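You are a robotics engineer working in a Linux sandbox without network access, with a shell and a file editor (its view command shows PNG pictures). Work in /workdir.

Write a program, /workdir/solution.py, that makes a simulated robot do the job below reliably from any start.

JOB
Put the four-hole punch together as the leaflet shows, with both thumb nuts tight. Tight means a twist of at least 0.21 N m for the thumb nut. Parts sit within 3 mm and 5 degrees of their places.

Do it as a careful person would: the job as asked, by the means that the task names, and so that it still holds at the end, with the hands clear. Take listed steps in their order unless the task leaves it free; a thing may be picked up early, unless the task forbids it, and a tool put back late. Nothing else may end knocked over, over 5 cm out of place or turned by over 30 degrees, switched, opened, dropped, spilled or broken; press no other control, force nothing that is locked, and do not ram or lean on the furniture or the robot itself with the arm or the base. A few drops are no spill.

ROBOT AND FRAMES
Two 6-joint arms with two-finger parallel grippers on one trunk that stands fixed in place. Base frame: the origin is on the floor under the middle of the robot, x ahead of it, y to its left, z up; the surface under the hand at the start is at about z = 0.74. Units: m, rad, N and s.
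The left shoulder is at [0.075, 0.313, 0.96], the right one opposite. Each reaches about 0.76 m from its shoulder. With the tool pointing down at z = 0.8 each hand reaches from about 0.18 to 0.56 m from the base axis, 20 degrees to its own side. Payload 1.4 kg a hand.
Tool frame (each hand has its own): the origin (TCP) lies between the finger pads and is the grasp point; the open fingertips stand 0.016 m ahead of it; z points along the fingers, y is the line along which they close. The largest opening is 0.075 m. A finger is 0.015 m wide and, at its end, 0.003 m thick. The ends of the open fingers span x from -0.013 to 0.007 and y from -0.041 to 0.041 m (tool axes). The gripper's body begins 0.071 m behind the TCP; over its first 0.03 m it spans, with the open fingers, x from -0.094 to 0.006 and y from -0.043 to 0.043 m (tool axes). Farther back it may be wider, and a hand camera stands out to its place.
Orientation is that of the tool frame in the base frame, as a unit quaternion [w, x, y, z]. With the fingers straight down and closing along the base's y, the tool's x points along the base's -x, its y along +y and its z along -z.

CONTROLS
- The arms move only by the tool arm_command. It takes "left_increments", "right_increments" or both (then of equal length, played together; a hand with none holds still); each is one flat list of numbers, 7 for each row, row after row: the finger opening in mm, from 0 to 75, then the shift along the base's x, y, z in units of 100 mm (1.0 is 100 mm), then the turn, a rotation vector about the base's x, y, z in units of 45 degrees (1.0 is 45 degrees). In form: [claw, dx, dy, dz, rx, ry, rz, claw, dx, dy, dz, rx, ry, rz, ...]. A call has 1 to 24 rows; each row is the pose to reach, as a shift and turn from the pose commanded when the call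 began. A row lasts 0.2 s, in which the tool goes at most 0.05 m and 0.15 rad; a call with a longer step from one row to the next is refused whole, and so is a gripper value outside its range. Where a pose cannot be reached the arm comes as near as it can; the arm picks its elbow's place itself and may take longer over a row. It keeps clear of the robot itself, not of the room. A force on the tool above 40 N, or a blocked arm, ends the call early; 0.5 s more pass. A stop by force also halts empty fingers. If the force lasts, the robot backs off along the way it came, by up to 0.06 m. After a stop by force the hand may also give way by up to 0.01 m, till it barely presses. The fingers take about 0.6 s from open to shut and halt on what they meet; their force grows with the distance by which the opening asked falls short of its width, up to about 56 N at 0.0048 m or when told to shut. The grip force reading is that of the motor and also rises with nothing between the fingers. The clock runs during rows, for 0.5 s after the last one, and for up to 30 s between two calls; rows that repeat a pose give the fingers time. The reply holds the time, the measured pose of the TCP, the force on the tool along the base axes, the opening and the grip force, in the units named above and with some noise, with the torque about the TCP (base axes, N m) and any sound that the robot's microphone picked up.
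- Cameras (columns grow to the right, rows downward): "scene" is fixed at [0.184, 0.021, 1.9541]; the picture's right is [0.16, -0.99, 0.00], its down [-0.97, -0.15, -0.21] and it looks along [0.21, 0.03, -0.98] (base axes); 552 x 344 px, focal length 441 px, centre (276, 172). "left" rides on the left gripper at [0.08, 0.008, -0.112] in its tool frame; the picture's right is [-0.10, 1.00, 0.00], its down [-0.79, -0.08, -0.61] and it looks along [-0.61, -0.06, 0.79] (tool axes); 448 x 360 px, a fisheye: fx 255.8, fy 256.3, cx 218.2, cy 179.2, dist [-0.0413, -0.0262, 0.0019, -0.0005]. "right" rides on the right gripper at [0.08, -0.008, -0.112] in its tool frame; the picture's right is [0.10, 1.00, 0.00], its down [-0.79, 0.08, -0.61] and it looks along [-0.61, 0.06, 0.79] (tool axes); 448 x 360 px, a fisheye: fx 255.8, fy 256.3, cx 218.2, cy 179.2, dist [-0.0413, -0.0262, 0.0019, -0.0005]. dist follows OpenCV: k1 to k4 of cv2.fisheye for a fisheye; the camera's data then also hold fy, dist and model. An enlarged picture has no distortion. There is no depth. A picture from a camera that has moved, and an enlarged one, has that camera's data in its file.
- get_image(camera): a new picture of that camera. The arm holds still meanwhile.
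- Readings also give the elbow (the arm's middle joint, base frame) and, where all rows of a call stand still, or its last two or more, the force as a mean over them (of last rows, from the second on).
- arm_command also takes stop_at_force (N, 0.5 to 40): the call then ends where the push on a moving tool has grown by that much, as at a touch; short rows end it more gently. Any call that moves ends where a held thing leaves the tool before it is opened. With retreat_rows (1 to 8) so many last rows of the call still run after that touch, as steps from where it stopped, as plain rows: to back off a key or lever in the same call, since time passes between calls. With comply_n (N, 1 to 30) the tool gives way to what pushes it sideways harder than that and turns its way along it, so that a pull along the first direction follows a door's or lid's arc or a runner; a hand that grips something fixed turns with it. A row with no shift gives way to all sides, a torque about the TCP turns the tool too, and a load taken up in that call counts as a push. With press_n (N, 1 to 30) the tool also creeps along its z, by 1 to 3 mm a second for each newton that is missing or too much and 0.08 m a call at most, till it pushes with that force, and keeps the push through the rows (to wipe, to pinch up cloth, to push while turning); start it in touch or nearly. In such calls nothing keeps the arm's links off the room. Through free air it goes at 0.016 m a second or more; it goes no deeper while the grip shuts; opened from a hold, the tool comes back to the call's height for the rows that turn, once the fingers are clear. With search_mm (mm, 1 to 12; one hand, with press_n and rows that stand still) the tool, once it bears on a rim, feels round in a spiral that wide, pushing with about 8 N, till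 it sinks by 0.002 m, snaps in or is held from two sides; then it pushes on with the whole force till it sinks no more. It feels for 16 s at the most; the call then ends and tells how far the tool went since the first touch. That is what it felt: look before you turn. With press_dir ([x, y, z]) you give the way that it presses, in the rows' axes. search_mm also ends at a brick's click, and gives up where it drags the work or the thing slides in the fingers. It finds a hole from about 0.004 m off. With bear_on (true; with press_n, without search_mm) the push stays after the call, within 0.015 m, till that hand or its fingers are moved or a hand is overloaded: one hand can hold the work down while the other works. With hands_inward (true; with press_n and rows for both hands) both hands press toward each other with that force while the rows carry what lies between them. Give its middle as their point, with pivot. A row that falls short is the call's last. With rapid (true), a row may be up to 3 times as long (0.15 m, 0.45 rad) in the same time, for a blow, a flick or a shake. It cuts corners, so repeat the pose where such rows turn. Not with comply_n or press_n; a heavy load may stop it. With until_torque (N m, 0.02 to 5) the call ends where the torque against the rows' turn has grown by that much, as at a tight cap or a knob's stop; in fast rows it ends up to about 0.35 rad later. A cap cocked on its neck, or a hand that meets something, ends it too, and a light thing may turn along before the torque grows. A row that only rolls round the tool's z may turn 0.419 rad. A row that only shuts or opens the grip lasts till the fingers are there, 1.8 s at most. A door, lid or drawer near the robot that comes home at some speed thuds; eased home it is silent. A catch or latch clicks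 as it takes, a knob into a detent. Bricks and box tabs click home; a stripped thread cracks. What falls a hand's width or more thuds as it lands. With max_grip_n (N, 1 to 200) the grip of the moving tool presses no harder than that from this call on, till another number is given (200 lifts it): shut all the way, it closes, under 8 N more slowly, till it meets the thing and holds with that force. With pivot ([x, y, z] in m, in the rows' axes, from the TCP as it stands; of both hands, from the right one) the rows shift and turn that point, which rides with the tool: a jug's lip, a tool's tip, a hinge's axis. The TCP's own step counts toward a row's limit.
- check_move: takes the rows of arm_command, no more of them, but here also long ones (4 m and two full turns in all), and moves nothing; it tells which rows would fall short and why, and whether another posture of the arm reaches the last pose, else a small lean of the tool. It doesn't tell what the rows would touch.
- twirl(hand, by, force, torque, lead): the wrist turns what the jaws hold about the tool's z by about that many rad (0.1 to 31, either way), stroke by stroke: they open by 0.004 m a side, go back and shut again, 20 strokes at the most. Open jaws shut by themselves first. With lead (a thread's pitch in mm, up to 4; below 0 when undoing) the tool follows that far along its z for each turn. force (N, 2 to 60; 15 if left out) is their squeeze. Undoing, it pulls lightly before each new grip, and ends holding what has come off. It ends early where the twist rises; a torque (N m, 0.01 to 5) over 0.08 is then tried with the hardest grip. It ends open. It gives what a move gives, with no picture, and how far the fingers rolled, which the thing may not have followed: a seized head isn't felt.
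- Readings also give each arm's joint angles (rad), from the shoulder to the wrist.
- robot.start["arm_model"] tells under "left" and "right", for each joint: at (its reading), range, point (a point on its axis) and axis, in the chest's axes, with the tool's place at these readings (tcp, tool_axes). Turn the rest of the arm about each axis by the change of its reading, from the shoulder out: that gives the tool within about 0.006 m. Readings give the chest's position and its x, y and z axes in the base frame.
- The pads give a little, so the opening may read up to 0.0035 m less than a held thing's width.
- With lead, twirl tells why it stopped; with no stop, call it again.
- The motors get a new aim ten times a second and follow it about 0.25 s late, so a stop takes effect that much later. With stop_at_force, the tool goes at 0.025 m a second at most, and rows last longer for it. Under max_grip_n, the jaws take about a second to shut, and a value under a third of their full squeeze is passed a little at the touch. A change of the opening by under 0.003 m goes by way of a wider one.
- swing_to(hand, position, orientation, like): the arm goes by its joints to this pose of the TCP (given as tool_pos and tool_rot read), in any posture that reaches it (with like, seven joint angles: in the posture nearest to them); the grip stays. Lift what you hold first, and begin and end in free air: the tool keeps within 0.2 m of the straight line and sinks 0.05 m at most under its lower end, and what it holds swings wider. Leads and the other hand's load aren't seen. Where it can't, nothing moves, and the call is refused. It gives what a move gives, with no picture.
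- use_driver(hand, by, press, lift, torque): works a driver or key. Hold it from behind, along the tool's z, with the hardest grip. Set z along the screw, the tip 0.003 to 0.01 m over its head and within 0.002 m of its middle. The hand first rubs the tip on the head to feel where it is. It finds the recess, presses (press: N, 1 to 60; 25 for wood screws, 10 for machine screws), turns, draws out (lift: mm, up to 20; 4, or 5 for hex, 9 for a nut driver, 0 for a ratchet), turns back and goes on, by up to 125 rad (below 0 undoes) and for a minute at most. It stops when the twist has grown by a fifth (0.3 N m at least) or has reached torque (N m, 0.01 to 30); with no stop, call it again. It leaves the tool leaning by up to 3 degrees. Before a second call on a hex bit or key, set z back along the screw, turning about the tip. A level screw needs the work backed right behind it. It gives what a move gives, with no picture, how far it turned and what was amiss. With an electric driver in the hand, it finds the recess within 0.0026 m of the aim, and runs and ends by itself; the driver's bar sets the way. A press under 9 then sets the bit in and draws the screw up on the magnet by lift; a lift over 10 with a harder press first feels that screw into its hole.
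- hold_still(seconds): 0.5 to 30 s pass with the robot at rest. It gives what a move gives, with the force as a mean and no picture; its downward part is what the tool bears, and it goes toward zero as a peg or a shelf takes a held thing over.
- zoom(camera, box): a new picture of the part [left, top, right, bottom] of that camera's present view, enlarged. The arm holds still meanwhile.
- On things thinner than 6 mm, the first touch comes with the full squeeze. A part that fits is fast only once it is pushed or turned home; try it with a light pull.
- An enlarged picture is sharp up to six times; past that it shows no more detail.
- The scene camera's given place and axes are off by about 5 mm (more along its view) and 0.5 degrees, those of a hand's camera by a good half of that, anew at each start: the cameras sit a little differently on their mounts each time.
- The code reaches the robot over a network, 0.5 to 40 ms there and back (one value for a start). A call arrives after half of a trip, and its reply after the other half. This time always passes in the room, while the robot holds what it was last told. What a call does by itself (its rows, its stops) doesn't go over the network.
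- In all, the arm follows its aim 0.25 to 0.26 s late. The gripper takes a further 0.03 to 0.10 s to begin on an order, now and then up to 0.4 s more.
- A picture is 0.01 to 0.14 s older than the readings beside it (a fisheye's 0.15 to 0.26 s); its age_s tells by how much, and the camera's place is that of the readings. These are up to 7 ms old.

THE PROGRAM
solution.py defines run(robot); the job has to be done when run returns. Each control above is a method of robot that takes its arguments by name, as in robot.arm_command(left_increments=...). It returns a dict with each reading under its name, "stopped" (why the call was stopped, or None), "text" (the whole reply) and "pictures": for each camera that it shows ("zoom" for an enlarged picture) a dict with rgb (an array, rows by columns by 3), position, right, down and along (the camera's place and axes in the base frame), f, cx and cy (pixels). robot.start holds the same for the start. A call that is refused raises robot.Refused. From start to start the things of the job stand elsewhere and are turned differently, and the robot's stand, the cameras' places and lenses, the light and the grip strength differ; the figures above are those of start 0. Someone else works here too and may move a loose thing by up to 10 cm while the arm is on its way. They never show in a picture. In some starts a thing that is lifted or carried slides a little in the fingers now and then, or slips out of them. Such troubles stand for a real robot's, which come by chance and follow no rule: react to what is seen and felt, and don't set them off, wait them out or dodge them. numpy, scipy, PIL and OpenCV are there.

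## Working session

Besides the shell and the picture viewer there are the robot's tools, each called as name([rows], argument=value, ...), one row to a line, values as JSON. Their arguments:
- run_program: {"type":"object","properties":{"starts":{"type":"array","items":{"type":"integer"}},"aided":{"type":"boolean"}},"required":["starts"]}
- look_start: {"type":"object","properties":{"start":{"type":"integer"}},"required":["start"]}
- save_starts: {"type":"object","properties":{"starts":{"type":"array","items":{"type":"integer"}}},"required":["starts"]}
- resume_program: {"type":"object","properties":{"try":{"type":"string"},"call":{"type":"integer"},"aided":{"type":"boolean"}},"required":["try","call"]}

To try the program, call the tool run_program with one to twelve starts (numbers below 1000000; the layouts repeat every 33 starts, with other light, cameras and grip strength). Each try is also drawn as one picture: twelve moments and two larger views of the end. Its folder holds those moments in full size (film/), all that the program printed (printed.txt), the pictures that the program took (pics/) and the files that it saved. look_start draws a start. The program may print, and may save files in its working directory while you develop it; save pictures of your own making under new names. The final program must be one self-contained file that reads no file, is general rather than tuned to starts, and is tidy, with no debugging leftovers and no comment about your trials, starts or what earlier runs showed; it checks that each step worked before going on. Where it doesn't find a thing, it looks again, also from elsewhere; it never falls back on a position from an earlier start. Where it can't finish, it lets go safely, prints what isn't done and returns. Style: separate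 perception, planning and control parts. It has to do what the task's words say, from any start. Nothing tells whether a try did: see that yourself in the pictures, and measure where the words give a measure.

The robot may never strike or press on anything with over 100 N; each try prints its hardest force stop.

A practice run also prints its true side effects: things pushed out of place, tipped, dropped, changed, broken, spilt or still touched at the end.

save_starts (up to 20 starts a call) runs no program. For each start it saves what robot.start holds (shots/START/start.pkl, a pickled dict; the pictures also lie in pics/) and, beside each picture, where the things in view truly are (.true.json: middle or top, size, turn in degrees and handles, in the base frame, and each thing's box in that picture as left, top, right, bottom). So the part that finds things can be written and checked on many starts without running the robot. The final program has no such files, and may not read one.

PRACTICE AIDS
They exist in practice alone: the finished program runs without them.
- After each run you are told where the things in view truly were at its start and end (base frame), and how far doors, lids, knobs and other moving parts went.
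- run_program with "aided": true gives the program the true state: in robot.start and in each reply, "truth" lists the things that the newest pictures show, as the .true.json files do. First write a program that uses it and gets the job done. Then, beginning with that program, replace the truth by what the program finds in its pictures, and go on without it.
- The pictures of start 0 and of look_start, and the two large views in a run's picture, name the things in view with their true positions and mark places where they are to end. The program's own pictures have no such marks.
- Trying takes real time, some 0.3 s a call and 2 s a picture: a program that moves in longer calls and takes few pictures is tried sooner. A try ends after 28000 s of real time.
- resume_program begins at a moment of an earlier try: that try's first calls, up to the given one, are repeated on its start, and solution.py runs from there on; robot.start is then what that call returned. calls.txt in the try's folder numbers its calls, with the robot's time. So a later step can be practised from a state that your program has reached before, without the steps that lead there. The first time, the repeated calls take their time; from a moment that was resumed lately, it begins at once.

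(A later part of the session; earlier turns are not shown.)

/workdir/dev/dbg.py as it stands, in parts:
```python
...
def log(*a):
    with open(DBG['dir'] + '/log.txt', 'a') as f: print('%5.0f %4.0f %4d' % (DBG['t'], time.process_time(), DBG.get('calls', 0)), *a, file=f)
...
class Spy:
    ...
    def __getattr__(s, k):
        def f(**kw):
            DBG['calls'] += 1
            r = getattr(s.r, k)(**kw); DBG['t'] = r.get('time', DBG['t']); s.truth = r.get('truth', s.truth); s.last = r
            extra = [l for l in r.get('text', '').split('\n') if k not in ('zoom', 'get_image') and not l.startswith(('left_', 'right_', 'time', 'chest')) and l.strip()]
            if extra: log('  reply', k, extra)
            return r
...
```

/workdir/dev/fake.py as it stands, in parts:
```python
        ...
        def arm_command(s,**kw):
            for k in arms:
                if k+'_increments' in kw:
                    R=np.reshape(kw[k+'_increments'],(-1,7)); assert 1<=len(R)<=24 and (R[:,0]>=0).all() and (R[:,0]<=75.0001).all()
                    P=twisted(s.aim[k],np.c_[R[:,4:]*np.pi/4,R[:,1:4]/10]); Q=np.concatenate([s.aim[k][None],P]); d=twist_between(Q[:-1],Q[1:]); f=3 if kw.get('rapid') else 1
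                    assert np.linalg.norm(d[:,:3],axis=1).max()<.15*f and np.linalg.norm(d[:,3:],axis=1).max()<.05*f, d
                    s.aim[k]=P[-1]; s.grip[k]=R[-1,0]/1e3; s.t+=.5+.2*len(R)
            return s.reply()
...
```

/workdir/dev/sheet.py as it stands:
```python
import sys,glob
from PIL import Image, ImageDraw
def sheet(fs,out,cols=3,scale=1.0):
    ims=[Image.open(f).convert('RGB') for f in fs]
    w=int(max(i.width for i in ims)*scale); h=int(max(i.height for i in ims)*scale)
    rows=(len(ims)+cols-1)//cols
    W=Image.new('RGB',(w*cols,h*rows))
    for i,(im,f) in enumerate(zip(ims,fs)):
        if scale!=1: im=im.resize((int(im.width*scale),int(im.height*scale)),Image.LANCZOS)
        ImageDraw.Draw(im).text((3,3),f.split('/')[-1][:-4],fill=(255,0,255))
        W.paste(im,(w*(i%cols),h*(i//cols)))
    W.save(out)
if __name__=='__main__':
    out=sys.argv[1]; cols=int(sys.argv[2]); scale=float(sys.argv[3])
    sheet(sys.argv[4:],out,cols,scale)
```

```bash
cd /workdir && sed -i "s/and not l.startswith(('left_', 'right_', 'time', 'chest')) and l.strip()/and not l.startswith(('left_', 'right_', 'time', 'chest')) and l.strip() and 'joints allow' not in l/" dev/dbg.py && cat > dev/ev.sh <<'E'
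#!/bin/bash
# ev.sh RUN START : condensed events
grep -E "PICK|SETBACK|SEATED|FAILED|DESYNC|stopped in|END" /workdir/runs/$1_start$2/log.txt | sed 's/reply arm_command.*stopped in/STOP/; s/; the commanded.*//' | cut -c1-150 | awk '{k=$4$5$6$7$8$9$10; if (k!=p) print; p=k}' | grep -v "SEATED" 
E
chmod +x dev/ev.sh; cd runs; for s in 2 8 18 7; do echo "== $s"; grep -E " spot | thing (guide|handle|base|paper)|bar fits|leaflet" 030_start$s/log.txt | head -16 | cut -c1-150; done
```

```text
== 2
   67    5  108 spot base 0.71 [454. -20.] -90
   67    6  108 spot paper bed 0.71 [580.  16.] -84
   67    7  108 spot handle bar 0.67 [ 424. -338.] 3
   67    8  108 spot guide bar 0.65 [412. -32.] -90
   67   14  108 spot die rack 0.83 [ 436. -434.] 0
   67   15  108 spot die rack 0.76 [442. 280.] 0
   67   17  108 leaflet 0.37 0.69 [682.  -2.] [663.2  -6.4] -5
   67   59  108 thing base [448.  -30.1 772.5] yaw -89 tilt 0
   67   59  108 thing paper bed [575.   10.2 749.2] yaw -84 tilt 0
   67   59  108 thing handle bar [ 431.3 -341.   750. ] yaw 0 tilt 0
   67   59  108 thing guide bar [413.9 -34.6 748. ] yaw -89 tilt 0
   67   59  108 thing leaflet [736.7 -13.2 868.9] yaw -5 tilt 29
  577  104  514 spot paper bed 0.69 [580.  16.] -84
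  577  107  514 bar fits ['0.67', '0.68', '0.68'] [580.9  10.9 740. ]
  751  115  639 spot base 0.65 [478. -20.] -90
  813  121  708 spot guide bar 0.80 [ 448. -758.] 0
== 8
   66    5  108 spot base 0.66 [544. -38.] -78
   66    5  108 spot paper bed 0.71 [472. 196.] 0
   66    6  108 spot handle bar 0.67 [ 478. -338.] 0
   66    7  108 spot guide bar 0.65 [ 484. -272.] 0
   66   16  108 spot die rack 0.86 [484. 316.] 0
   66   17  108 spot die rack 0.77 [ 484. -434.] 0
   66   19  108 leaflet 0.38 0.72 [706.   4.] [690.3   4. ] -3
   66   75  108 thing base [538.  -41.3 772.5] yaw 101 tilt 0
   66   75  108 thing paper bed [480.  187.4 749.2] yaw 0 tilt 0
   66   75  108 thing handle bar [ 480.8 -341.   750. ] yaw 0 tilt 0
   66   75  108 thing guide bar [ 487.6 -275.1  748. ] yaw 1 tilt 0
   66   75  108 thing leaflet [763.9  -0.3 868.9] yaw -3 tilt 29
  760  103  531 spot guide bar 0.84 [ 430. -758.] 0
  760  104  531 bar fits ['0.15', '0.29', '0.27'] [ 431.8 -766.7  730.2]
  800  110  581 spot guide bar 0.81 [ 424. -758.] 0
  800  112  581 bar fits ['0.14', '0.29', '0.35'] [ 434.9 -777.6  725.5]
== 18
   66    5  108 spot base 0.73 [478. -74.] -90
   66    6  108 spot paper bed 0.72 [448. 208.] 0
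   66    7  108 spot handle bar 0.76 [ 304. -110.] -81
   66    8  108 spot guide bar 0.72 [430. -62.] -90
   66   14  108 spot die rack 0.86 [484. 316.] 0
   66   16  108 spot die rack 0.80 [ 406. -452.] -6
   66   17  108 leaflet 0.40 0.64 [754. -68.] [731.7 -71.5] 7
   66   31  108 thing base [465.2 -79.6 772.5] yaw -90 tilt 0
   66   31  108 thing paper bed [453.8 196.2 749.2] yaw -1 tilt 0
   66   31  108 thing handle bar [ 307.8 -115.6  750. ] yaw -81 tilt 0
   66   31  108 thing guide bar [432.3 -72.2 748. ] yaw -90 tilt 0
   66   31  108 thing leaflet [805.  -62.5 868.9] yaw 7 tilt 29
  286   36  233 spot base 0.59 [478. -74.] -90
  655   52  467 spot guide bar 0.77 [ 448. -326.] -3
  655   54  467 bar fits ['0.59', '0.81', '0.81'] [ 445.7 -325.3  738.2]
  692   60  516 spot guide bar 0.77 [ 448. -326.] -3
== 7
   67    5  108 spot base 0.74 [496.  40.] -84
   67    6  108 spot paper bed 0.72 [484. 292.] 0
   67    7  108 spot handle bar 0.61 [ 460. -248.] 6
   67    8  108 spot guide bar 0.70 [454.  28.] -84
   67   15  108 spot die rack 0.85 [484. 412.] 0
   67   16  108 spot die rack 0.74 [ 424. -362.] -3
   67   18  108 leaflet 0.44 0.70 [736.  22.] [718.   19.9] 7
   67   45  108 thing base [486.8  40.2 772.5] yaw -83 tilt 0
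   67   45  108 thing paper bed [485.3 282.6 749.2] yaw 1 tilt 0
   67   45  108 thing handle bar [ 463.7 -248.6  750. ] yaw 7 tilt 0
   67   45  108 thing guide bar [458.3  29.6 748. ] yaw -84 tilt 0
   67   45  108 thing leaflet [791.3  28.5 868.9] yaw 7 tilt 29
  540   62  410 spot guide bar 0.64 [ 490. -182.] 0
  540   64  410 bar fits ['0.89', '0.88', '0.88'] [ 488.5 -176.   740. ]
```

```bash
cd /workdir && for s in 8 18 2 16; do echo "=== $s"; dev/ev.sh 030 $s | grep -v "PICK die" | head -24; done
```

```text
=== 8
  247   80  188 SETBACK the die has gone from its place
  362   89  280 PICK paper bed left [480.  187.4 749.2] tilt 0 cost 9.6 pitch 15 relay
  399   89  299 PICK paper bed right [293.  -60.  749.2] tilt 0 cost 4.0 pitch 15 final
  465   91  333 PICK collar left [427.  244.8 746.1] tilt 0 cost 2.4 pitch 0 final
  510   93  356 PICK collar left [490.3 437.6 746.9] tilt 0 cost 8.6 pitch 15 relay
  542   93  373 PICK collar right [288. -28. 746.] tilt 0 cost 3.1 pitch 15 final
  575   94  393 PICK guide bar right [ 487.6 -275.1  748. ] tilt 0 cost 5.9 pitch 30 final
  682   98  450 DESYNC [ 383.7   92.8 -156.    10.1  104.4   41.3] [ 0.3  1.1  0.6  1.3 -0.  -1.8] [ 0.4  1.3  0.1  1.5  0.4 -2.1]
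  693   98  458 DESYNC [ 337.   123.3 -169.6   -1.5   93.3   24.4] [ 0.3  1.1  0.5  1.3 -0.  -1.8] [ 0.3  1.3  0.1  1.5  0.4 -2.1]
  703   98  465 DESYNC [  232.    625.4 -1973.     -3.1    88.8   -15.8] [ 0.4  1.   0.5  1.1 -0.  -0.1] [ 0.3  1.4  0.1  1.5  0.4 -2.1]
  712   99  470 SETBACK the guide bar isn't down on its seat
  716   99  473 PICK guide bar right [521.9 -35.9 787.4] tilt 3 cost 4.6 pitch 12 final
  724   99  475 DESYNC [-1.3 -9.9  0.7  0.3 -0.1  1.9] [ 0.4  1.3  0.   1.5  0.2 -1.7] [ 0.4  1.2  0.1  1.5  0.2 -1.7]
  726   99  479 SETBACK the guide bar has gone from its place
  800  114  581 SETBACK no guide bar is within reach
 1448  222 1381 FAILED no guide bar is within reach
 1459  222 1382 END peak 315
=== 18
  238   33  174 SETBACK the die doesn't go into its seat
  460   42  327 PICK paper bed left [453.8 196.2 749.2] tilt 0 cost 4.6 pitch 30 final
  516   44  356 PICK collar left [623.8  55.3 745.9] tilt 0 cost 6.9 pitch 30 final
  548   46  376 PICK collar left [616.6 329.9 749. ] tilt 23 cost 9.5 pitch 38 relay
  582   46  394 PICK collar right [368. -74. 746.] tilt 0 cost 2.1 pitch 0 final
  627   47  418 SETBACK no guide bar is within reach
 1294  178 1264 FAILED no guide bar is within reach
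 1305  178 1265 END peak 312
=== 2
  242   64  183 SETBACK no die is within reach
  294   69  239 SETBACK the die has gone from its place
  357   88  296 SETBACK the die has gone from its place
  410   93  356 SETBACK the fingers missed the die
  452   98  412 SETBACK the die lies differently
  535  100  457 PICK paper bed left [575.   10.2 749.2] tilt 0 cost 6.9 pitch 30 final
  543  100  462 SETBACK the paper bed has gone from its place
  577  108  514 PICK paper bed left [574.   10.1 749.2] tilt 0 cost 6.7 pitch 30 final
  641  110  543 PICK collar left [350.9 422.1 747.2] tilt 0 cost 2.1 pitch 0 final
  684  112  566 PICK collar left [587.4 242.  745.6] tilt 0 cost 7.8 pitch 38 final
  703  112  579 SETBACK the punch isn't seen
  751  115  639 PICK collar right [332.  -8. 746.] tilt 0 cost 2.1 pitch 0 final
  784  116  659 SETBACK no guide bar is within reach
 1534  249 1607 FAILED no guide bar is within reach
 1545  249 1608 END peak 340
=== 16
  316   52  209 SETBACK the die doesn't go into its seat
  507   57  335 SETBACK the die doesn't go into its seat
  634   64  441 SETBACK the die lies differently
  708   67  484 PICK paper bed right [347.3  -6.7 749.2] tilt 0 cost 13.1 pitch 30 final
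  824   70  537 SETBACK the paper bed isn't down on its seat
  828   70  540 PICK paper bed right [ 376.1 -216.8  777.4] tilt 2 cost 0.6 pitch 2 final
  921   72  587 SETBACK the paper bed isn't down on its seat
  925   72  590 PICK paper bed right [ 376.7 -216.7  777. ] tilt 3 cost 0.6 pitch 3 final
 1018   75  639 SETBACK the paper bed isn't down on its seat
 1022   75  642 PICK paper bed right [ 375.9 -217.1  777.1] tilt 3 cost 0.6 pitch 3 final
 1091   77  679 PICK collar left [440.4 227.8 746.3] tilt 0 cost 3.9 pitch 8 final
 1136   79  702 SETBACK no collar is within reach
 1175   98  753 PICK collar right [181.6 108.7 746.4] tilt 0 cost 9.8 pitch 30 final
 1203   99  760 SETBACK the fingers missed the collar
 1210   99  765 DESYNC [ 439.9  388.3 1306.5   28.5  730.3  -83.7] [-1.5  0.3  1.2  1.4 -0.  -0.1] [ 1.2  0.7  1.   1.3  0.5 -1.3]
 1243  109  815 SETBACK no collar is within reach
 1288  125  865 PICK collar right [182.  108.9 746.6] tilt 0 cost 7.3 pitch 30 final
 1309  125  872 SETBACK the fingers missed the collar
 1316  125  877 DESYNC [ 443.5  376.2 1307.6   26.3  727.8  -76. ] [-1.5  0.3  1.2  1.4 -0.  -0.1] [ 1.2  0.7  1.   1.3  0.5 -1.3]
 1349  135  927 SETBACK no collar is within reach
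 1394  154  977 PICK collar right [181.8 108.7 746.4] tilt 0 cost 7.3 pitch 30 final
 1418  154  984 SETBACK the fingers missed the collar
 1424  154  989 DESYNC [ 438.9  387.4 1312.8   27.   726.   -77.8] [-1.5  0.3  1.2  1.4 -0.  -0.1] [ 1.2  0.7  1.   1.3  0.5 -1.3]
 1457  163 1039 SETBACK no collar is within reach
```

View /workdir/runs/030_start8/film.png

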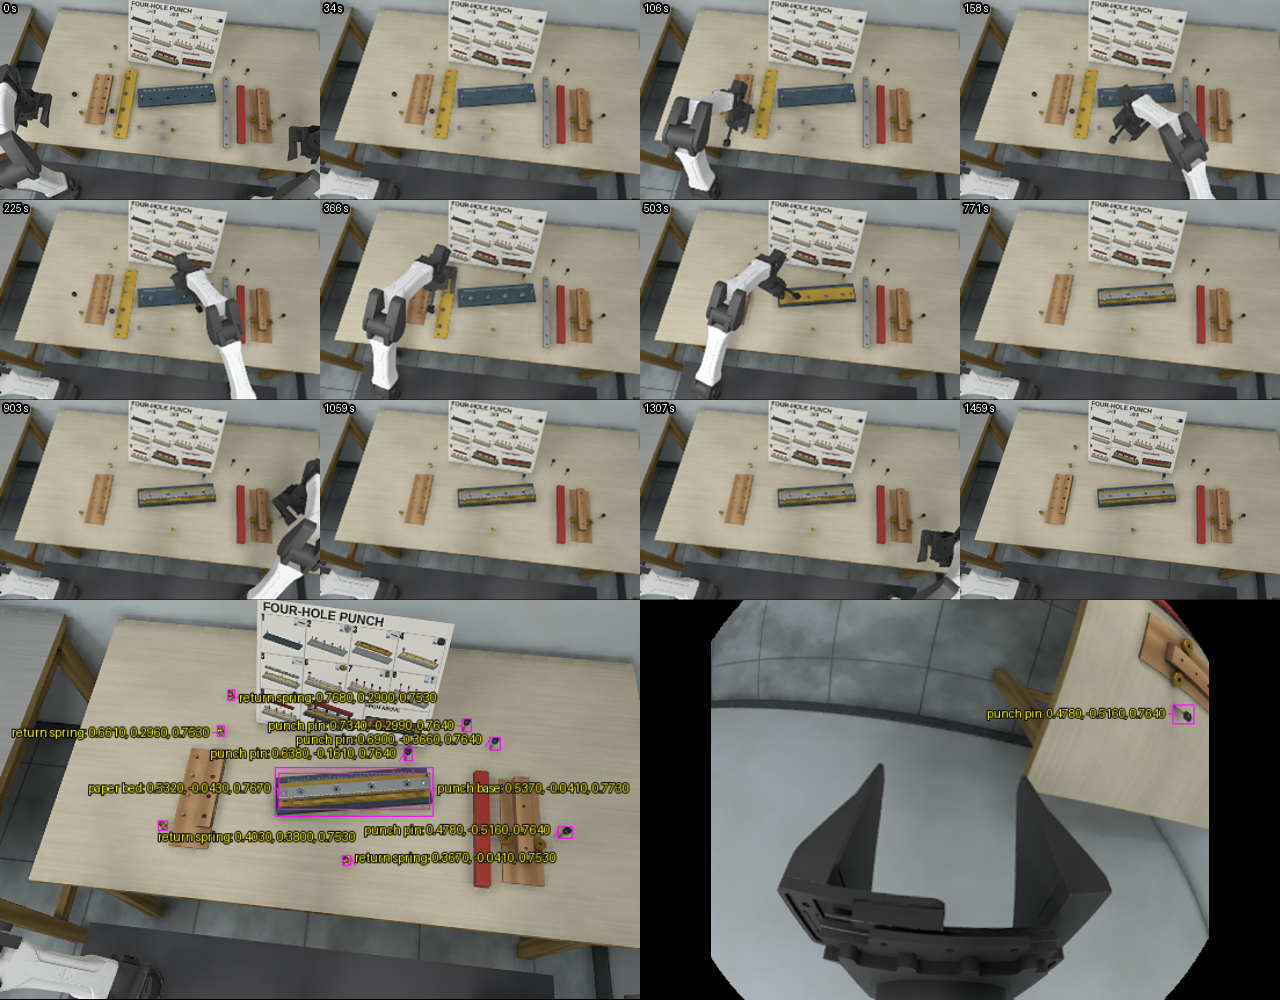

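```bash
cd /workdir/runs && awk '$3>=393 && $3<=531' 030_start8/log.txt | grep -v "joints allow" | cut -c1-200 | sed 's/truth.*//' | head -70; ls 030_start8/dbg | grep jpg | sed -n '60,100p' | tr '\n' ' '
```

```text
  575   94  393  ref 0.90 396 [-1.5 -9.6  0.1  0.4  0.6  0.2] sd [2.2 2.3 1.9 0.3 0.1 0.4]
  575   94  393  done 0.70 [ -3.1 -17.4  -0.    0.4   0.4   0.2] [0.2 0.2] 
  575   94  393 SEATED collar -158
  575   94  393 PICK guide bar right [ 487.6 -275.1  748. ] tilt 0 cost 5.9 pitch 30 final
  579   95  397  bar 0.97 750 [ 0.1 -7.2 -0.4  3.2 -0.5 -1.7]
  579   95  397  bar 0.98 736 [-0.   3.8  0.2 -0.4  0.2 -0.4]
  579   95  397  delta [ 0.1 -3.3 -0.2  2.8 -0.3 -2.1] no 
  586   95  400  closed 0.0257 58.9 miss [-3.2 -0.  -1.6  1.7  0.6  0.4]
  588   95  402  held [ 0.4  0.  13.1] [ 1.4  1.4 -2.1 -0.8  0.   0. ] 0.91 no 
  596   95  404 balance [-0.1 -4.4 -3.   0.6  0.7  2.4] weight [3.9 3.9 2.6]
  596   95  405  ref 0.74 1748 [ 4.6  1.1 -1.7  0.8  8.8  0. ] sd [3.7 4.6 2.9 0.7 3.7 0.5]
  598   95  407  held [-0.5  0.  13.1] [-0.3 -2.6 -3.1  0.2  0.2 -0.1] 0.90 no 
  598   95  408  ref 0.02 226 [-0.2  0.  -0.   0.  -0.  -0.2] sd [4.9 5.  2.2 1.3 1.5 1.7]
  603   95  409   settled [ 8.8  5.1 -3.5 -2.5  0.9 32.2]
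  604   95  411  held [-0.3  0.2 13. ] [-1.2 -9.4 -1.  -0.4  0.   0.5] 0.92 no 
  604   95  411   gap [26.3 30.4] [-14.4 -13.    2.4   0.5  -1.2  28.3] [-2.6, -1.2, -3.2]
  616   96  415  held [-0.6  0.2 13.5] [-1.5  3.2 -5.4 -0.3  0.1  1.9] 0.77 no 
  616   96  415   gap [25.9 22.5] [-10.7  10.6   5.4  -5.9  -1.9  24.2] [6.9, 3.9, -3.7]
  618   96  417  held [-0.9  0.4 15.3] [ -0.9 -16.1   3.7   0.2  -0.2  -1.8] 0.90 no 
  618   96  418  ref 0.34 266 [ 0.4  0.1 -0.3  0.8  0.1  0.4] sd [5.  5.  2.2 0.7 1.5 1.9]
  623   96  419   settled [14.8  8.2  3.5  0.1  1.7 30.4]
  624   96  421  held [-0.6  0.2 13.5] [-0.4 -9.1 -0.9 -0.1  0.   0.2] 0.93 no 
  624   96  421   gap [26.3 30.5] [ -9.7 -13.3   4.4   2.5  -0.9  28.4] [-3.4, -1.3, -0.9]
  637   96  425  held [-0.7  0.3 13.6] [-0.1 33.6 -0.6  0.5  0.1 -0.4] 0.86 no 
  637   96  425   gap [30.3 16.5] [-7.1 43.7  1.9 -6.8  0.  23.5] [-0.1, 0.2, -3.5]
  638   96  427  held [-0.4  0.3 13.3] [-1.1  0.2  0.9 -0.1 -0.   0.1] 0.91 no 
  638   96  428  ref 1.00 273 [-0.2 -0.1 -0.   2.3  0.4  1.3] sd [4.1 5.  1.7 0.5 1.5 1.4]
  643   96  429   settled [16.   6.8 -2.6 -3.4  3.  30.9]
  645   97  431  held [-0.5  0.3 13.4] [-0.9  0.9  1.3  0.  -0.   0. ] 0.91 no 
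  645   97  431   gap [25.  22.2] [ 5.8  8.8 -3.5 -4.   3.  23.6] [-5.6, -1.9, -3.0]
  657   97  435  held [-0.5  0.3 13.4] [-1.1 16.3 -0.7  0.2  0.  -0.1] 0.89 no 
  657   97  435   gap [19.6 14.6] [-0.  15.6  2.2 -6.5  0.8 17.1] [-0.8, -0.8, -4.0]
  661   97  437  held [-0.5  0.3 13.3] [-0.6  1.3  2.3  0.3 -0.1 -0.4] 0.88 no 
  661   97  437   gap [-1.1  2.6] [  5.9 -11.5   3.2  -5.7   1.2   0.7] [0.1, 0.2, -0.2]
  666   97  441  ref 0.47 590 [ 0.5  0.   1.2 -4.7 -3.4 -0. ] sd [4.7 5.  2.2 0.8 2.9 1.5]
  666   97  441  done 0.73 [-9.7 10.1  4.   0.2 -3.3  5.6] [6.8 4.4] no 
  675   97  444   pushed [ 2.5  7.3  6.3 -1.3  2.2 -4.6] [-2.1, 0.4, 6.0]
  680   97  448  ref 0.84 485 [-2.2 -1.8  2.9 -1.6 -0.8 -9.6] sd [4.5 5.  1.8 0.6 2.9 0.7]
  680   98  448  done 0.98 [-25.2   7.3   5.8  -3.6  -2.2  10.8] [14.5  7.1] no 
  682   98  450 DESYNC [ 383.7   92.8 -156.    10.1  104.4   41.3] [ 0.3  1.1  0.6  1.3 -0.  -1.8] [ 0.4  1.3  0.1  1.5  0.4 -2.1]
  686   98  452   pushed [ 6.9 -2.7  3.5 -1.8 -0.1 -1.8] [-0.4, -0.3, 11.4]
  691   98  456  ref 0.87 246 [-0.1 -0.  -0.9  3.7  1.9 -0.2] sd [4.9 5.  2.1 0.6 2.9 1.5]
  691   98  456  done 0.78 [-10.6  15.8   2.4   0.5  -1.8  10.1] [11.2  8.9] no 
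  693   98  458 DESYNC [ 337.   123.3 -169.6   -1.5   93.3   24.4] [ 0.3  1.1  0.5  1.3 -0.  -1.8] [ 0.3  1.3  0.1  1.5  0.4 -2.1]
  696   98  460   pushed [-31.2 103.7  11.8 -26.8  -7.2 -29.1] [-5.5, -1.6, 1.7]
  702   98  464  ref 0.45 514 [-1.4 -0.7  0.7 -3.3 -0.6 -2.9] sd [4.8 5.  2.3 0.6 2.9 1.2]
  702   98  464  done 0.77 [  9.3 -48.7   3.3   0.7  -0.1  35.6] [35.6 35.5] no 
  703   98  465 DESYNC [  232.    625.4 -1973.     -3.1    88.8   -15.8] [ 0.4  1.   0.5  1.1 -0.  -0.1] [ 0.3  1.4  0.1  1.5  0.4 -2.1]
  707   98  467   pushed [ -1.3  13.8  -1.7  -3.3  -1.4 -23.1] [1.6, -0.2, 6.6]
  712   98  470  ref 0.72 634 [ 5.   0.9  2.3 -2.3 -0.2  0.3] sd [4.  4.9 1.9 0.5 2.4 0.4]
  712   99  470  done 0.67 [-52.5 -18.2  18.3  -1.4   0.7   9.6] [18.3  0.8] no 
  712   99  470 SETBACK the guide bar isn't down on its seat
  716   99  473 PICK guide bar right [521.9 -35.9 787.4] tilt 3 cost 4.6 pitch 12 final
  724   99  475 DESYNC [-1.3 -9.9  0.7  0.3 -0.1  1.9] [ 0.4  1.3  0.   1.5  0.2 -1.7] [ 0.4  1.2  0.1  1.5  0.2 -1.7]
  726   99  479  bar 0.98 979 [ 40.2   7.2 -21.7   4.7  -5.2   0.3]
  726   99  479  bar 0.41 700 [-26.7  -3.1   1.8  -0.4  -0.8  -0.5]
  726   99  479 SETBACK the guide bar has gone from its place
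  760  103  531 spot guide bar 0.84 [ 430. -758.] 0
  760  104  531 bar fits ['0.15', '0.29', '0.27'] [ 431.8 -766.7  730.2]
0061_held.jpg 0062_ref.jpg 0063_held.jpg 0064_ref.jpg 0065_held.jpg 0066_held.jpg 0067_held.jpg 0068_ref.jpg 0069_held.jpg 0070_held.jpg 0071_held.jpg 0072_ref.jpg 0073_held.jpg 0074_held.jpg 0075_held.jpg 0076_ref.jpg 0077_done.jpg 0078_ref.jpg 0079_done.jpg 0080_ref.jpg 0081_done.jpg 0082_ref.jpg 0083_done.jpg 0084_ref.jpg 0085_done.jpg 0086_pre.jpg 0088_bar.jpg 0090_bar.jpg 0092_bar.jpg 0094_bar.jpg 0096_bar.jpg 0098_bar.jpg 0100_bar.jpg 0102_bar.jpg 0104_bar.jpg 0106_bar.jpg 0108_bar.jpg 0110_bar.jpg 0112_bar.jpg 0114_bar.jpg 0116_bar.jpg 
```

```bash
cd /workdir/runs/030_start8/dbg && python3 /workdir/dev/sheet.py /tmp/w/a.png 4 0.75 0062_ref.jpg 0064_ref.jpg 0072_ref.jpg 0075_held.jpg 0076_ref.jpg 0077_done.jpg 0078_ref.jpg 0079_done.jpg 0080_ref.jpg 0081_done.jpg 0083_done.jpg 0085_done.jpg; cat /workdir/src/e_vclose.py; sed -n 1,307p /workdir/src/c_vision.py
```

```text
from e_scene import *  #DBG


# =============================================================================
# Perception: close looks
# =============================================================================

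def with_new_axis(thing, fitted):
    """The pose of a small part moved onto a fitted one, without spinning it about its axis."""
    axis, fitted = thing.place[:3, 2], Thing(thing.kind, fitted)
    rotation = rotation_onto(axis, fitted.place[:3, 2])
    return shift(fitted.bulk) @ pose(rotation) @ shift(-thing.bulk) @ thing.place


def small_part_closely(views, thing, others):
    """The pose of a loose small part, as the last of some close views shows it; None if it isn't there."""
    inspection = Inspection(views, others)
    freedom = 0.15 if abs(thing.place[2, 2]) < 0.99 else 0.01
    guess = inspection.with_axis(thing.kind, thing.place[:3, 2], thing.bulk)
    guess = guess and inspection.polish(guess, freedom)
    if guess: log(' close %.0f c%.2f e%.2f' % (guess.evidence, guess.colour, guess.edges), np.array(guess.nudges).ravel())  #DBG
    if not (guess and guess.clear):
        guess = inspection.identify(thing.bulk, [thing.kind])
        if guess and np.linalg.norm(guess.thing.bulk - thing.bulk) > 5 * MM:
            guess = inspection.identify(guess.thing.bulk, [thing.kind])
        log(' identify', ' | '.join('t%.0f %.0f c%.2f e%.2f' % (np.degrees(g.thing.tilt), g.evidence, g.colour, g.edges) for g in inspection.ranking[:3]))  #DBG
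    if guess is None:
        return None
    fit = refine(views[-1:], thing.shape, guess.thing.place, [0.01] * 3 + [0.003, 0.003, 0.001], 2 * MM, others)
    log(' fit %.2f' % fit.share, twist_between(guess.thing.place, fit.place) * 1e3)  #DBG
    return with_new_axis(thing, fit.place)


def bar_closely(views, thing, others):
    """The pose of a loose bar, followed from view to view; None if it isn't there."""
    place, lean = thing.place, 0.01 if thing.tilt < 0.02 else 0.04
    for view, reach in zip(views, (10 * MM, 3 * MM)):
        fit = locate([view], thing.shape, place, [lean, lean, 0.03, reach, reach, 0.003], reach, others, 3 * reach)
        log(' bar %.2f %.0f' % (fit.share, fit.length * 1e3), twist_between(place, fit.place) * 1e3)  #DBG
        if fit.share < 0.55:
            return None
        place = fit.place
    return place


def pose_in_hand(shot, held):
    """Fit a held part, expected at a pose in the tool frame; it may have slid and swung between the pads."""
    hand = Gripper.finger_pieces(shot.opening + 2 * MM) + Gripper.BODY.pieces[:1]
    views = [View(picture, shot.model.mount, hand=hand) for picture in shot.pictures]
    fit = locate(views, held.shape, held.place, [0.01, 0.05, 0.02, 0.003, 0.001, 0.003], 4 * MM, level=False)
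    if fit.share < 0.75:
        slides = np.arange(-6, 7) * 2 * MM
        swings = np.arange(-6, 7) * (0.09 if held.kind.small else 0.025)
        twists = grid([0], swings, [0], slides, [0], slides)
        centred = shift(held.bulk) @ pose(turn(twists[:, :3]), twists[:, 3:]) @ shift(-held.bulk) @ held.place
        scores = edge_scores(views, held.shape, held.place, twist_between(held.place, centred), 2 * MM)
        scores *= 1 - 0.1 * np.square(twists / np.abs(twists).max(0).clip(MM)).sum(1)
        fits = [refine(views, held.shape, place, [0.01, 0.15, 0.02, 0.004, 0.001, 0.004], 2 * MM)
                for place in centred[np.argsort(-scores)[:8]]]
        best = max(fits, key=lambda other: other.share)
        log(' in hand wide %.2f -> %.2f' % (fit.share, best.share), twist_between(held.place, best.place) * 1e3)  #DBG
        fit = best if best.share > fit.share + 0.1 else fit
    show('held', views, [Thing(held.kind, fit.place)], '%.2f' % fit.share)  #DBG
    return fit
from b_shapes import *  #DBG


# =============================================================================
# Perception: pictures, colours and edges
# =============================================================================

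def paint_hull(image, pixels, value):
    cv2.fillConvexPoly(image, cv2.convexHull(np.round(pixels * 8).astype(np.int32)), value, shift=3)


class View:
    """An enlarged picture with its camera's pose, the table's colour in it and a mask of the hand."""

    DIRECTIONS = 8

    def __init__(self, picture, camera, table=None, hand=()):
        self.rgb = np.asarray(picture["rgb"])
        self.focal = float(picture["f"])
        self.centre = np.array([picture["cx"], picture["cy"]]) - 0.5
        self.camera = camera
        self.table = table
        self.masked = self.silhouette(hand, 2 + 0.006 * self.focal)
        self._edge_maps = {}

    def crop(self, points, margin):
        """The part of the view within a margin, in metres, around some points."""
        pixels, size = self.project(points), np.array(self.rgb.shape[1::-1])
        spare = margin / self.pixel_size(np.mean(points, 0)) + 8
        low = np.clip(pixels.min(0) - spare, 0, size - 32).astype(int)
        high = np.clip(pixels.max(0) + spare, low + 32, size).astype(int)
        window = np.s_[low[1]:high[1], low[0]:high[0]]
        cx, cy = self.centre - low + 0.5
        part = View(dict(rgb=self.rgb[window], f=self.focal, cx=cx, cy=cy), self.camera, self.table)
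        part.masked = self.masked[window]
        if self.table is not None:
            part.materials = self.materials[window]
        return part

    def nudged(self, pixels):
        """The view with all that it projects moved by so many pixels."""
        view = copy.copy(self)
        view.centre = self.centre + pixels
        return view

    @property
    def eye(self):
        return self.camera[:3, 3]

    def local(self, points):
        return (np.asarray(points) - self.eye) @ self.camera[:3, :3]

    def project(self, points):
        local = self.local(points)
        return self.centre + self.focal * local[..., :2] / np.maximum(local[..., 2:], 5 * MM)

    def rays(self, pixels):
        slopes = (np.asarray(pixels, float) - self.centre) / self.focal
        return unit(np.concatenate([slopes, np.ones_like(slopes[..., :1])], -1) @ self.camera[:3, :3].T)

    def ground(self, pixels, height):
        """Where the pixels' rays meet the level plane at that height."""
        rays = self.rays(pixels)
        return self.eye + rays * ((height - self.eye[2]) / np.minimum(rays[..., 2:], -1e-3))

    def pixel_size(self, point):
        return max(self.local(point)[2], 0.02) / self.focal

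    def takes_in(self, thing):
        """Whether some of a thing may lie in the picture."""
        pixels = self.project(thing.bounds)
        return (pixels.min(0) < self.rgb.shape[1::-1]).all() and (pixels.max(0) > 0).all()

    def silhouette(self, pieces, margin=0):
        """A mask of convex pieces, grown by the margin in pixels."""
        mask = np.zeros(self.rgb.shape[:2], np.uint8)
        for corners in pieces:
            if self.local(corners)[:, 2].max() > 5 * MM:
                paint_hull(mask, self.project(corners), 1)
        size = 2 * int(round(margin)) + 1
        return cv2.dilate(mask, np.ones((size, size), np.uint8)) > 0

    def shows(self, pixels):
        """Which pixels lie inside the picture and not on the hand."""
        height, width = self.rgb.shape[:2]
        inside = (pixels > 2).all(-1) & (pixels < [width - 3, height - 3]).all(-1)
        return inside & ~self.at(self.masked, pixels)

    def at(self, image, pixels):
        """The values of a picture-sized array at the nearest pixels."""
        columns = np.clip(pixels[..., 0] + 0.5, 0, image.shape[1] - 1).astype(int)
        rows = np.clip(pixels[..., 1] + 0.5, 0, image.shape[0] - 1).astype(int)
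        return image[rows, columns]

    @cached_property
    def materials(self):
        """The material at each pixel, judged by its colour against the table's."""
        tone = np.log((cv2.GaussianBlur(self.rgb, (0, 0), 0.8).astype(np.float32) + 6) / np.float32(self.table + 6))
        tone = cv2.transform(tone, np.float32([[1, 0, -1], [1, -1, 0], [1 / 3, 1 / 3, 1 / 3]]))
        samples = tone[::6, ::6].reshape(-1, 3)
        bare = (np.abs(samples) < [0.15, 0.1, 0.6]).all(1)
        if bare.mean() > 0.2:
            tone -= np.median(samples[bare], 0)
        warm, red, light = cv2.split(tone)
        materials = np.full(warm.shape, BARE, np.uint8)
        materials[(warm < -0.1) | (light > 0.45)] = STEEL
        materials[(light < -0.8) & (warm < 0.12)] = BLACK
        materials[(warm < -0.38) & (red < -0.15) & (light < -0.25)] = BLUE
        materials[(warm > 0.25) & (red > 0.11)] = WOOD
        materials[(warm > 0.22) & (red < 0.33 * warm)] = YELLOW
        materials[(red > 0.45) & (red > 0.7 * warm)] = RED
        materials[self.masked] = HIDDEN
        return materials

    def unexplained(self, things):
        """The materials, with those that known things account for hidden."""
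        materials = self.materials.copy()
        for thing in things:
            if thing.kind.materials == (WOOD,) or not self.takes_in(thing):
                continue
            margin = min(2.5 * MM / self.pixel_size(thing.middle), 10) + 1
            covered = self.silhouette(thing.pieces, margin)
            own = np.isin(np.arange(8), thing.kind.materials + (BARE,))
            materials[covered] = np.where(own, HIDDEN, np.arange(8))[materials[covered]]
        return materials

    @cached_property
    def smooth(self):
        return cv2.GaussianBlur(np.sqrt(self.rgb.astype(np.float32) / 255), (0, 0), 0.8)

    @cached_property
    def _gradient(self):
        """The strength of the edge at each pixel, and twice its direction as a unit vector."""
        gx = cv2.Sobel(self.smooth, cv2.CV_32F, 1, 0, scale=1 / 8)
        gy = cv2.Sobel(self.smooth, cv2.CV_32F, 0, 1, scale=1 / 8)
        add = np.ones((1, 3), np.float32)
        cosine, sine = cv2.transform(gx * gx - gy * gy, add), cv2.transform(2 * gx * gy, add)
        square = cv2.magnitude(cosine, sine) + 1e-12
        return np.sqrt(square), cosine / square, sine / square

    @cached_property
    def faint(self):
        """The strength of an edge that just stands out from the grain."""
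        return max(0.008, 2.5 * float(np.median(self._gradient[0][::4, ::4])))

    def edge_maps(self, scale):
        """For each direction, a map (shrunk by the scale) of how near such an edge lies."""
        if scale not in self._edge_maps:
            strength, cosine, sine = self._gradient
            clear = strength ** 2 / (strength ** 2 + (2 * self.faint) ** 2)
            maps = []
            for angle in np.arange(self.DIRECTIONS) * 2 * np.pi / self.DIRECTIONS:
                agree = np.maximum(cosine * float(np.cos(angle)) + sine * float(np.sin(angle)), 0)
                pooled = cv2.dilate(clear * agree ** 3, np.ones((scale, scale), np.uint8),
                                    anchor=(0, 0))[::scale, ::scale]
                maps.append(cv2.GaussianBlur(pooled, (3, 3), 0.7))
            self._edge_maps[scale] = np.array(maps)
        return self._edge_maps[scale]

    def nearest_edges(self, pixels, normals, reach):
        """The offset along each normal to the most likely edge, and that edge's strength."""
        steps = np.arange(-np.ceil(reach) - 2, np.ceil(reach) + 3)
        lines = (pixels[:, None] + normals[:, None] * steps[:, None]).astype(np.float32)
        profile = cv2.remap(self.smooth, lines[..., 0], lines[..., 1], cv2.INTER_LINEAR,
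                            borderMode=cv2.BORDER_REPLICATE)
        slope = np.sqrt(np.square(profile[:, 2:] - profile[:, :-2]).sum(2)) / 2
        before, here, after = slope[:, :-2], slope[:, 1:-1], slope[:, 2:]
        merit = np.sqrt(here) * np.exp(-0.5 * (steps[2:-2] / reach) ** 2) * (here >= before) * (here >= after)
        index = np.arange(len(pixels)), merit.argmax(1)
        before, here, after = before[index], here[index], after[index]
        offsets = steps[2:-2][index[1]] + 0.5 * (before - after) / np.minimum(before - 2 * here + after, -1e-9)
        _, cosine, sine = self._gradient
        found = pixels + normals * offsets[:, None]
        agree = (self.at(cosine, found) * (normals[:, 0] ** 2 - normals[:, 1] ** 2)
                 + self.at(sine, found) * 2 * normals[:, 0] * normals[:, 1])
        return offsets, here * (merit[index] > 0) * (agree > 0.5)


@dataclass
class Trace:
    """The points of a shape's edges that one view can show."""

    view: View
    points: np.ndarray
    pixels: np.ndarray
    normals: np.ndarray
    lengths: np.ndarray

    @classmethod
    def of(cls, view, shape, place, others=()):
        points, steps = shape.edges(carry(inverse(place), view.eye))
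        points, steps = carry(place, points), steps @ place[:3, :3].T
        keep = view.shows(view.project(points)) & (view.local(points)[:, 2] > 0.02)
        points, steps = points[keep], steps[keep]
        for other in others:
            if len(points) and view.takes_in(other):
                keep = ~other.hides(points, view.eye)
                points, steps = points[keep], steps[keep]
        along = view.project(points + steps / 2) - view.project(points - steps / 2)
        return cls(view, points, view.project(points), unit(along)[:, ::-1] * [-1, 1],
                   np.linalg.norm(along, axis=1))

    def thinned(self, most):
        step = 1 + len(self.points) // most
        return Trace(self.view, self.points[::step], self.pixels[::step], self.normals[::step],
                     self.lengths[::step] * step)

    def support(self, pixels, tolerance):
        """The length of edge that the picture bears out, for each of many places of the points."""
        scale = int(np.clip(np.ceil(tolerance / self.view.pixel_size(self.points.mean(0))), 2, 12))
        maps = self.view.edge_maps(scale)
        angles = np.arctan2(self.normals[:, 1], self.normals[:, 0])
        bins = np.round(angles / np.pi * len(maps)).astype(int) % len(maps)
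        cells = np.clip((pixels + 0.5) / scale, 0, np.array(maps.shape[:0:-1]) - 1).astype(int)
        return maps[bins, cells[..., 1], cells[..., 0]] @ self.lengths

    def gradient(self):
        """How far each point moves along its normal, in pixels, for a shift in space."""
        local = self.view.local(self.points)
        slope = (self.normals * local[:, :2]).sum(1) / local[:, 2]
        return (np.c_[self.normals, -slope] * self.view.focal / local[:, 2:]) @ self.view.camera[:3, :3].T


@dataclass
class Fit:
    """A pose found from edges, how well they fix it, and the share of them that was there."""

    place: np.ndarray
    information: np.ndarray
    share: float
    length: float


def edge_scores(views, shape, place, twists, step, others=()):
    """How well the pictures' edges agree with the shape at each of many nearby poses."""
    total, weight = np.zeros(len(twists)), 1e-9
    moves = twisted(place, twists) @ inverse(place)
    for view in views:
        trace = Trace.of(view, shape, place, others).thinned(250)
        if len(trace.points):
            points = trace.points @ moves[:, :3, :3].transpose(0, 2, 1) + moves[:, None, :3, 3]
            total += trace.support(view.project(points), step)
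            weight += trace.lengths.sum()
    return total / weight


def refine(views, shape, place, spread, reach, others=(), expected=None):
    """Fit a shape's pose to the edges that lie within reach of it.

    The spread holds the standard deviations, in turn and shift, of the pose around the expected one.
    """
    expected = place if expected is None else expected
    prior = np.diag(1 / np.asarray(spread, float) ** 2)
    fit = Fit(place, np.zeros((6, 6)), 0.0, 0.0)
    for part in (1, 0.6, 0.35, 0.2, 0):
        rows = []
        for view in views:
            trace = Trace.of(view, shape, fit.place, others)
            if len(trace.points):
                size = view.pixel_size(trace.points.mean(0))
                span = max(2.0, 0.3 * MM / size, part * reach / size)
                offsets, strengths = view.nearest_edges(trace.pixels, trace.normals, span)
                gradient = trace.gradient()
                trust = np.clip(strengths / view.faint - 0.7, 0, 2) / 2
                rows.append(np.c_[np.cross(trace.points - fit.place[:3, 3], gradient), gradient, offsets,
                                  trust, trace.lengths, np.full(len(trust), span), np.full(len(trust), size)])
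        if not rows:
            break
        rows = np.vstack(rows)
        jacobian, (offsets, trust, lengths, spans, sizes) = rows[:, :6], rows[:, 6:].T
        worth = trust * lengths / np.maximum(8, 3 * MM / sizes) / np.maximum(1, 0.15 * MM / sizes) ** 2
        pull = prior @ twist_between(fit.place, expected)
        twist = np.zeros(6)
        for softness in (1.0, 0.5, 0.3, 0.25, 0.25):
            errors = offsets - jacobian @ twist
            weights = worth / (1 + (errors / np.maximum(0.7, softness * spans)) ** 2)
            information = jacobian.T @ (jacobian * weights[:, None])
            twist = np.linalg.solve(information + prior, jacobian.T @ (weights * offsets) + pull)
        found = (trust > 0.15) & (np.abs(errors) < np.maximum(1.2, 0.35 * MM / sizes))
        fit = Fit(twisted(fit.place, twist), information, lengths @ found / lengths.sum(), lengths @ sizes)
    return fit


def locate(views, shape, place, spread, reach, others=(), swing=0.0, level=True):
    """Find a shape that lies within reach of a pose, turned about z by no more than the swing."""
    while reach > 2.5 * MM:
        step = reach / 5
        shifts = np.arange(-5, 6) * step
        count = int(np.ceil(swing * 0.12 / step))
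        twists = grid([0], [0], np.linspace(-swing, swing, 2 * count + 1), shifts, shifts, [0] if level else shifts)
        scores = edge_scores(views, shape, place, twists, step, others)
        scores *= 1 - 0.03 * np.sum(twists[:, 3:] ** 2, 1) / reach ** 2
        place = twisted(place, twists[scores.argmax()])
        reach, swing = 1.1 * step, swing / max(count, 1)
    return refine(views, shape, place, spread, max(reach, 2 * MM), others)


def table_colour(views):
    """The colour of the table: the commonest light one over its middle."""
    spots = grid(np.linspace(0.28, 0.66, 40), np.linspace(-0.55, 0.55, 100), [TABLE])
    colours = []
    for view in views:
        pixels = view.project(spots)
        colours.append(view.at(view.rgb, pixels[view.shows(pixels)]).astype(float))
    colours = np.vstack(colours)
    brightness = colours.sum(1)
    return np.median(colours[brightness >= np.percentile(brightness, 50)], 0)
```

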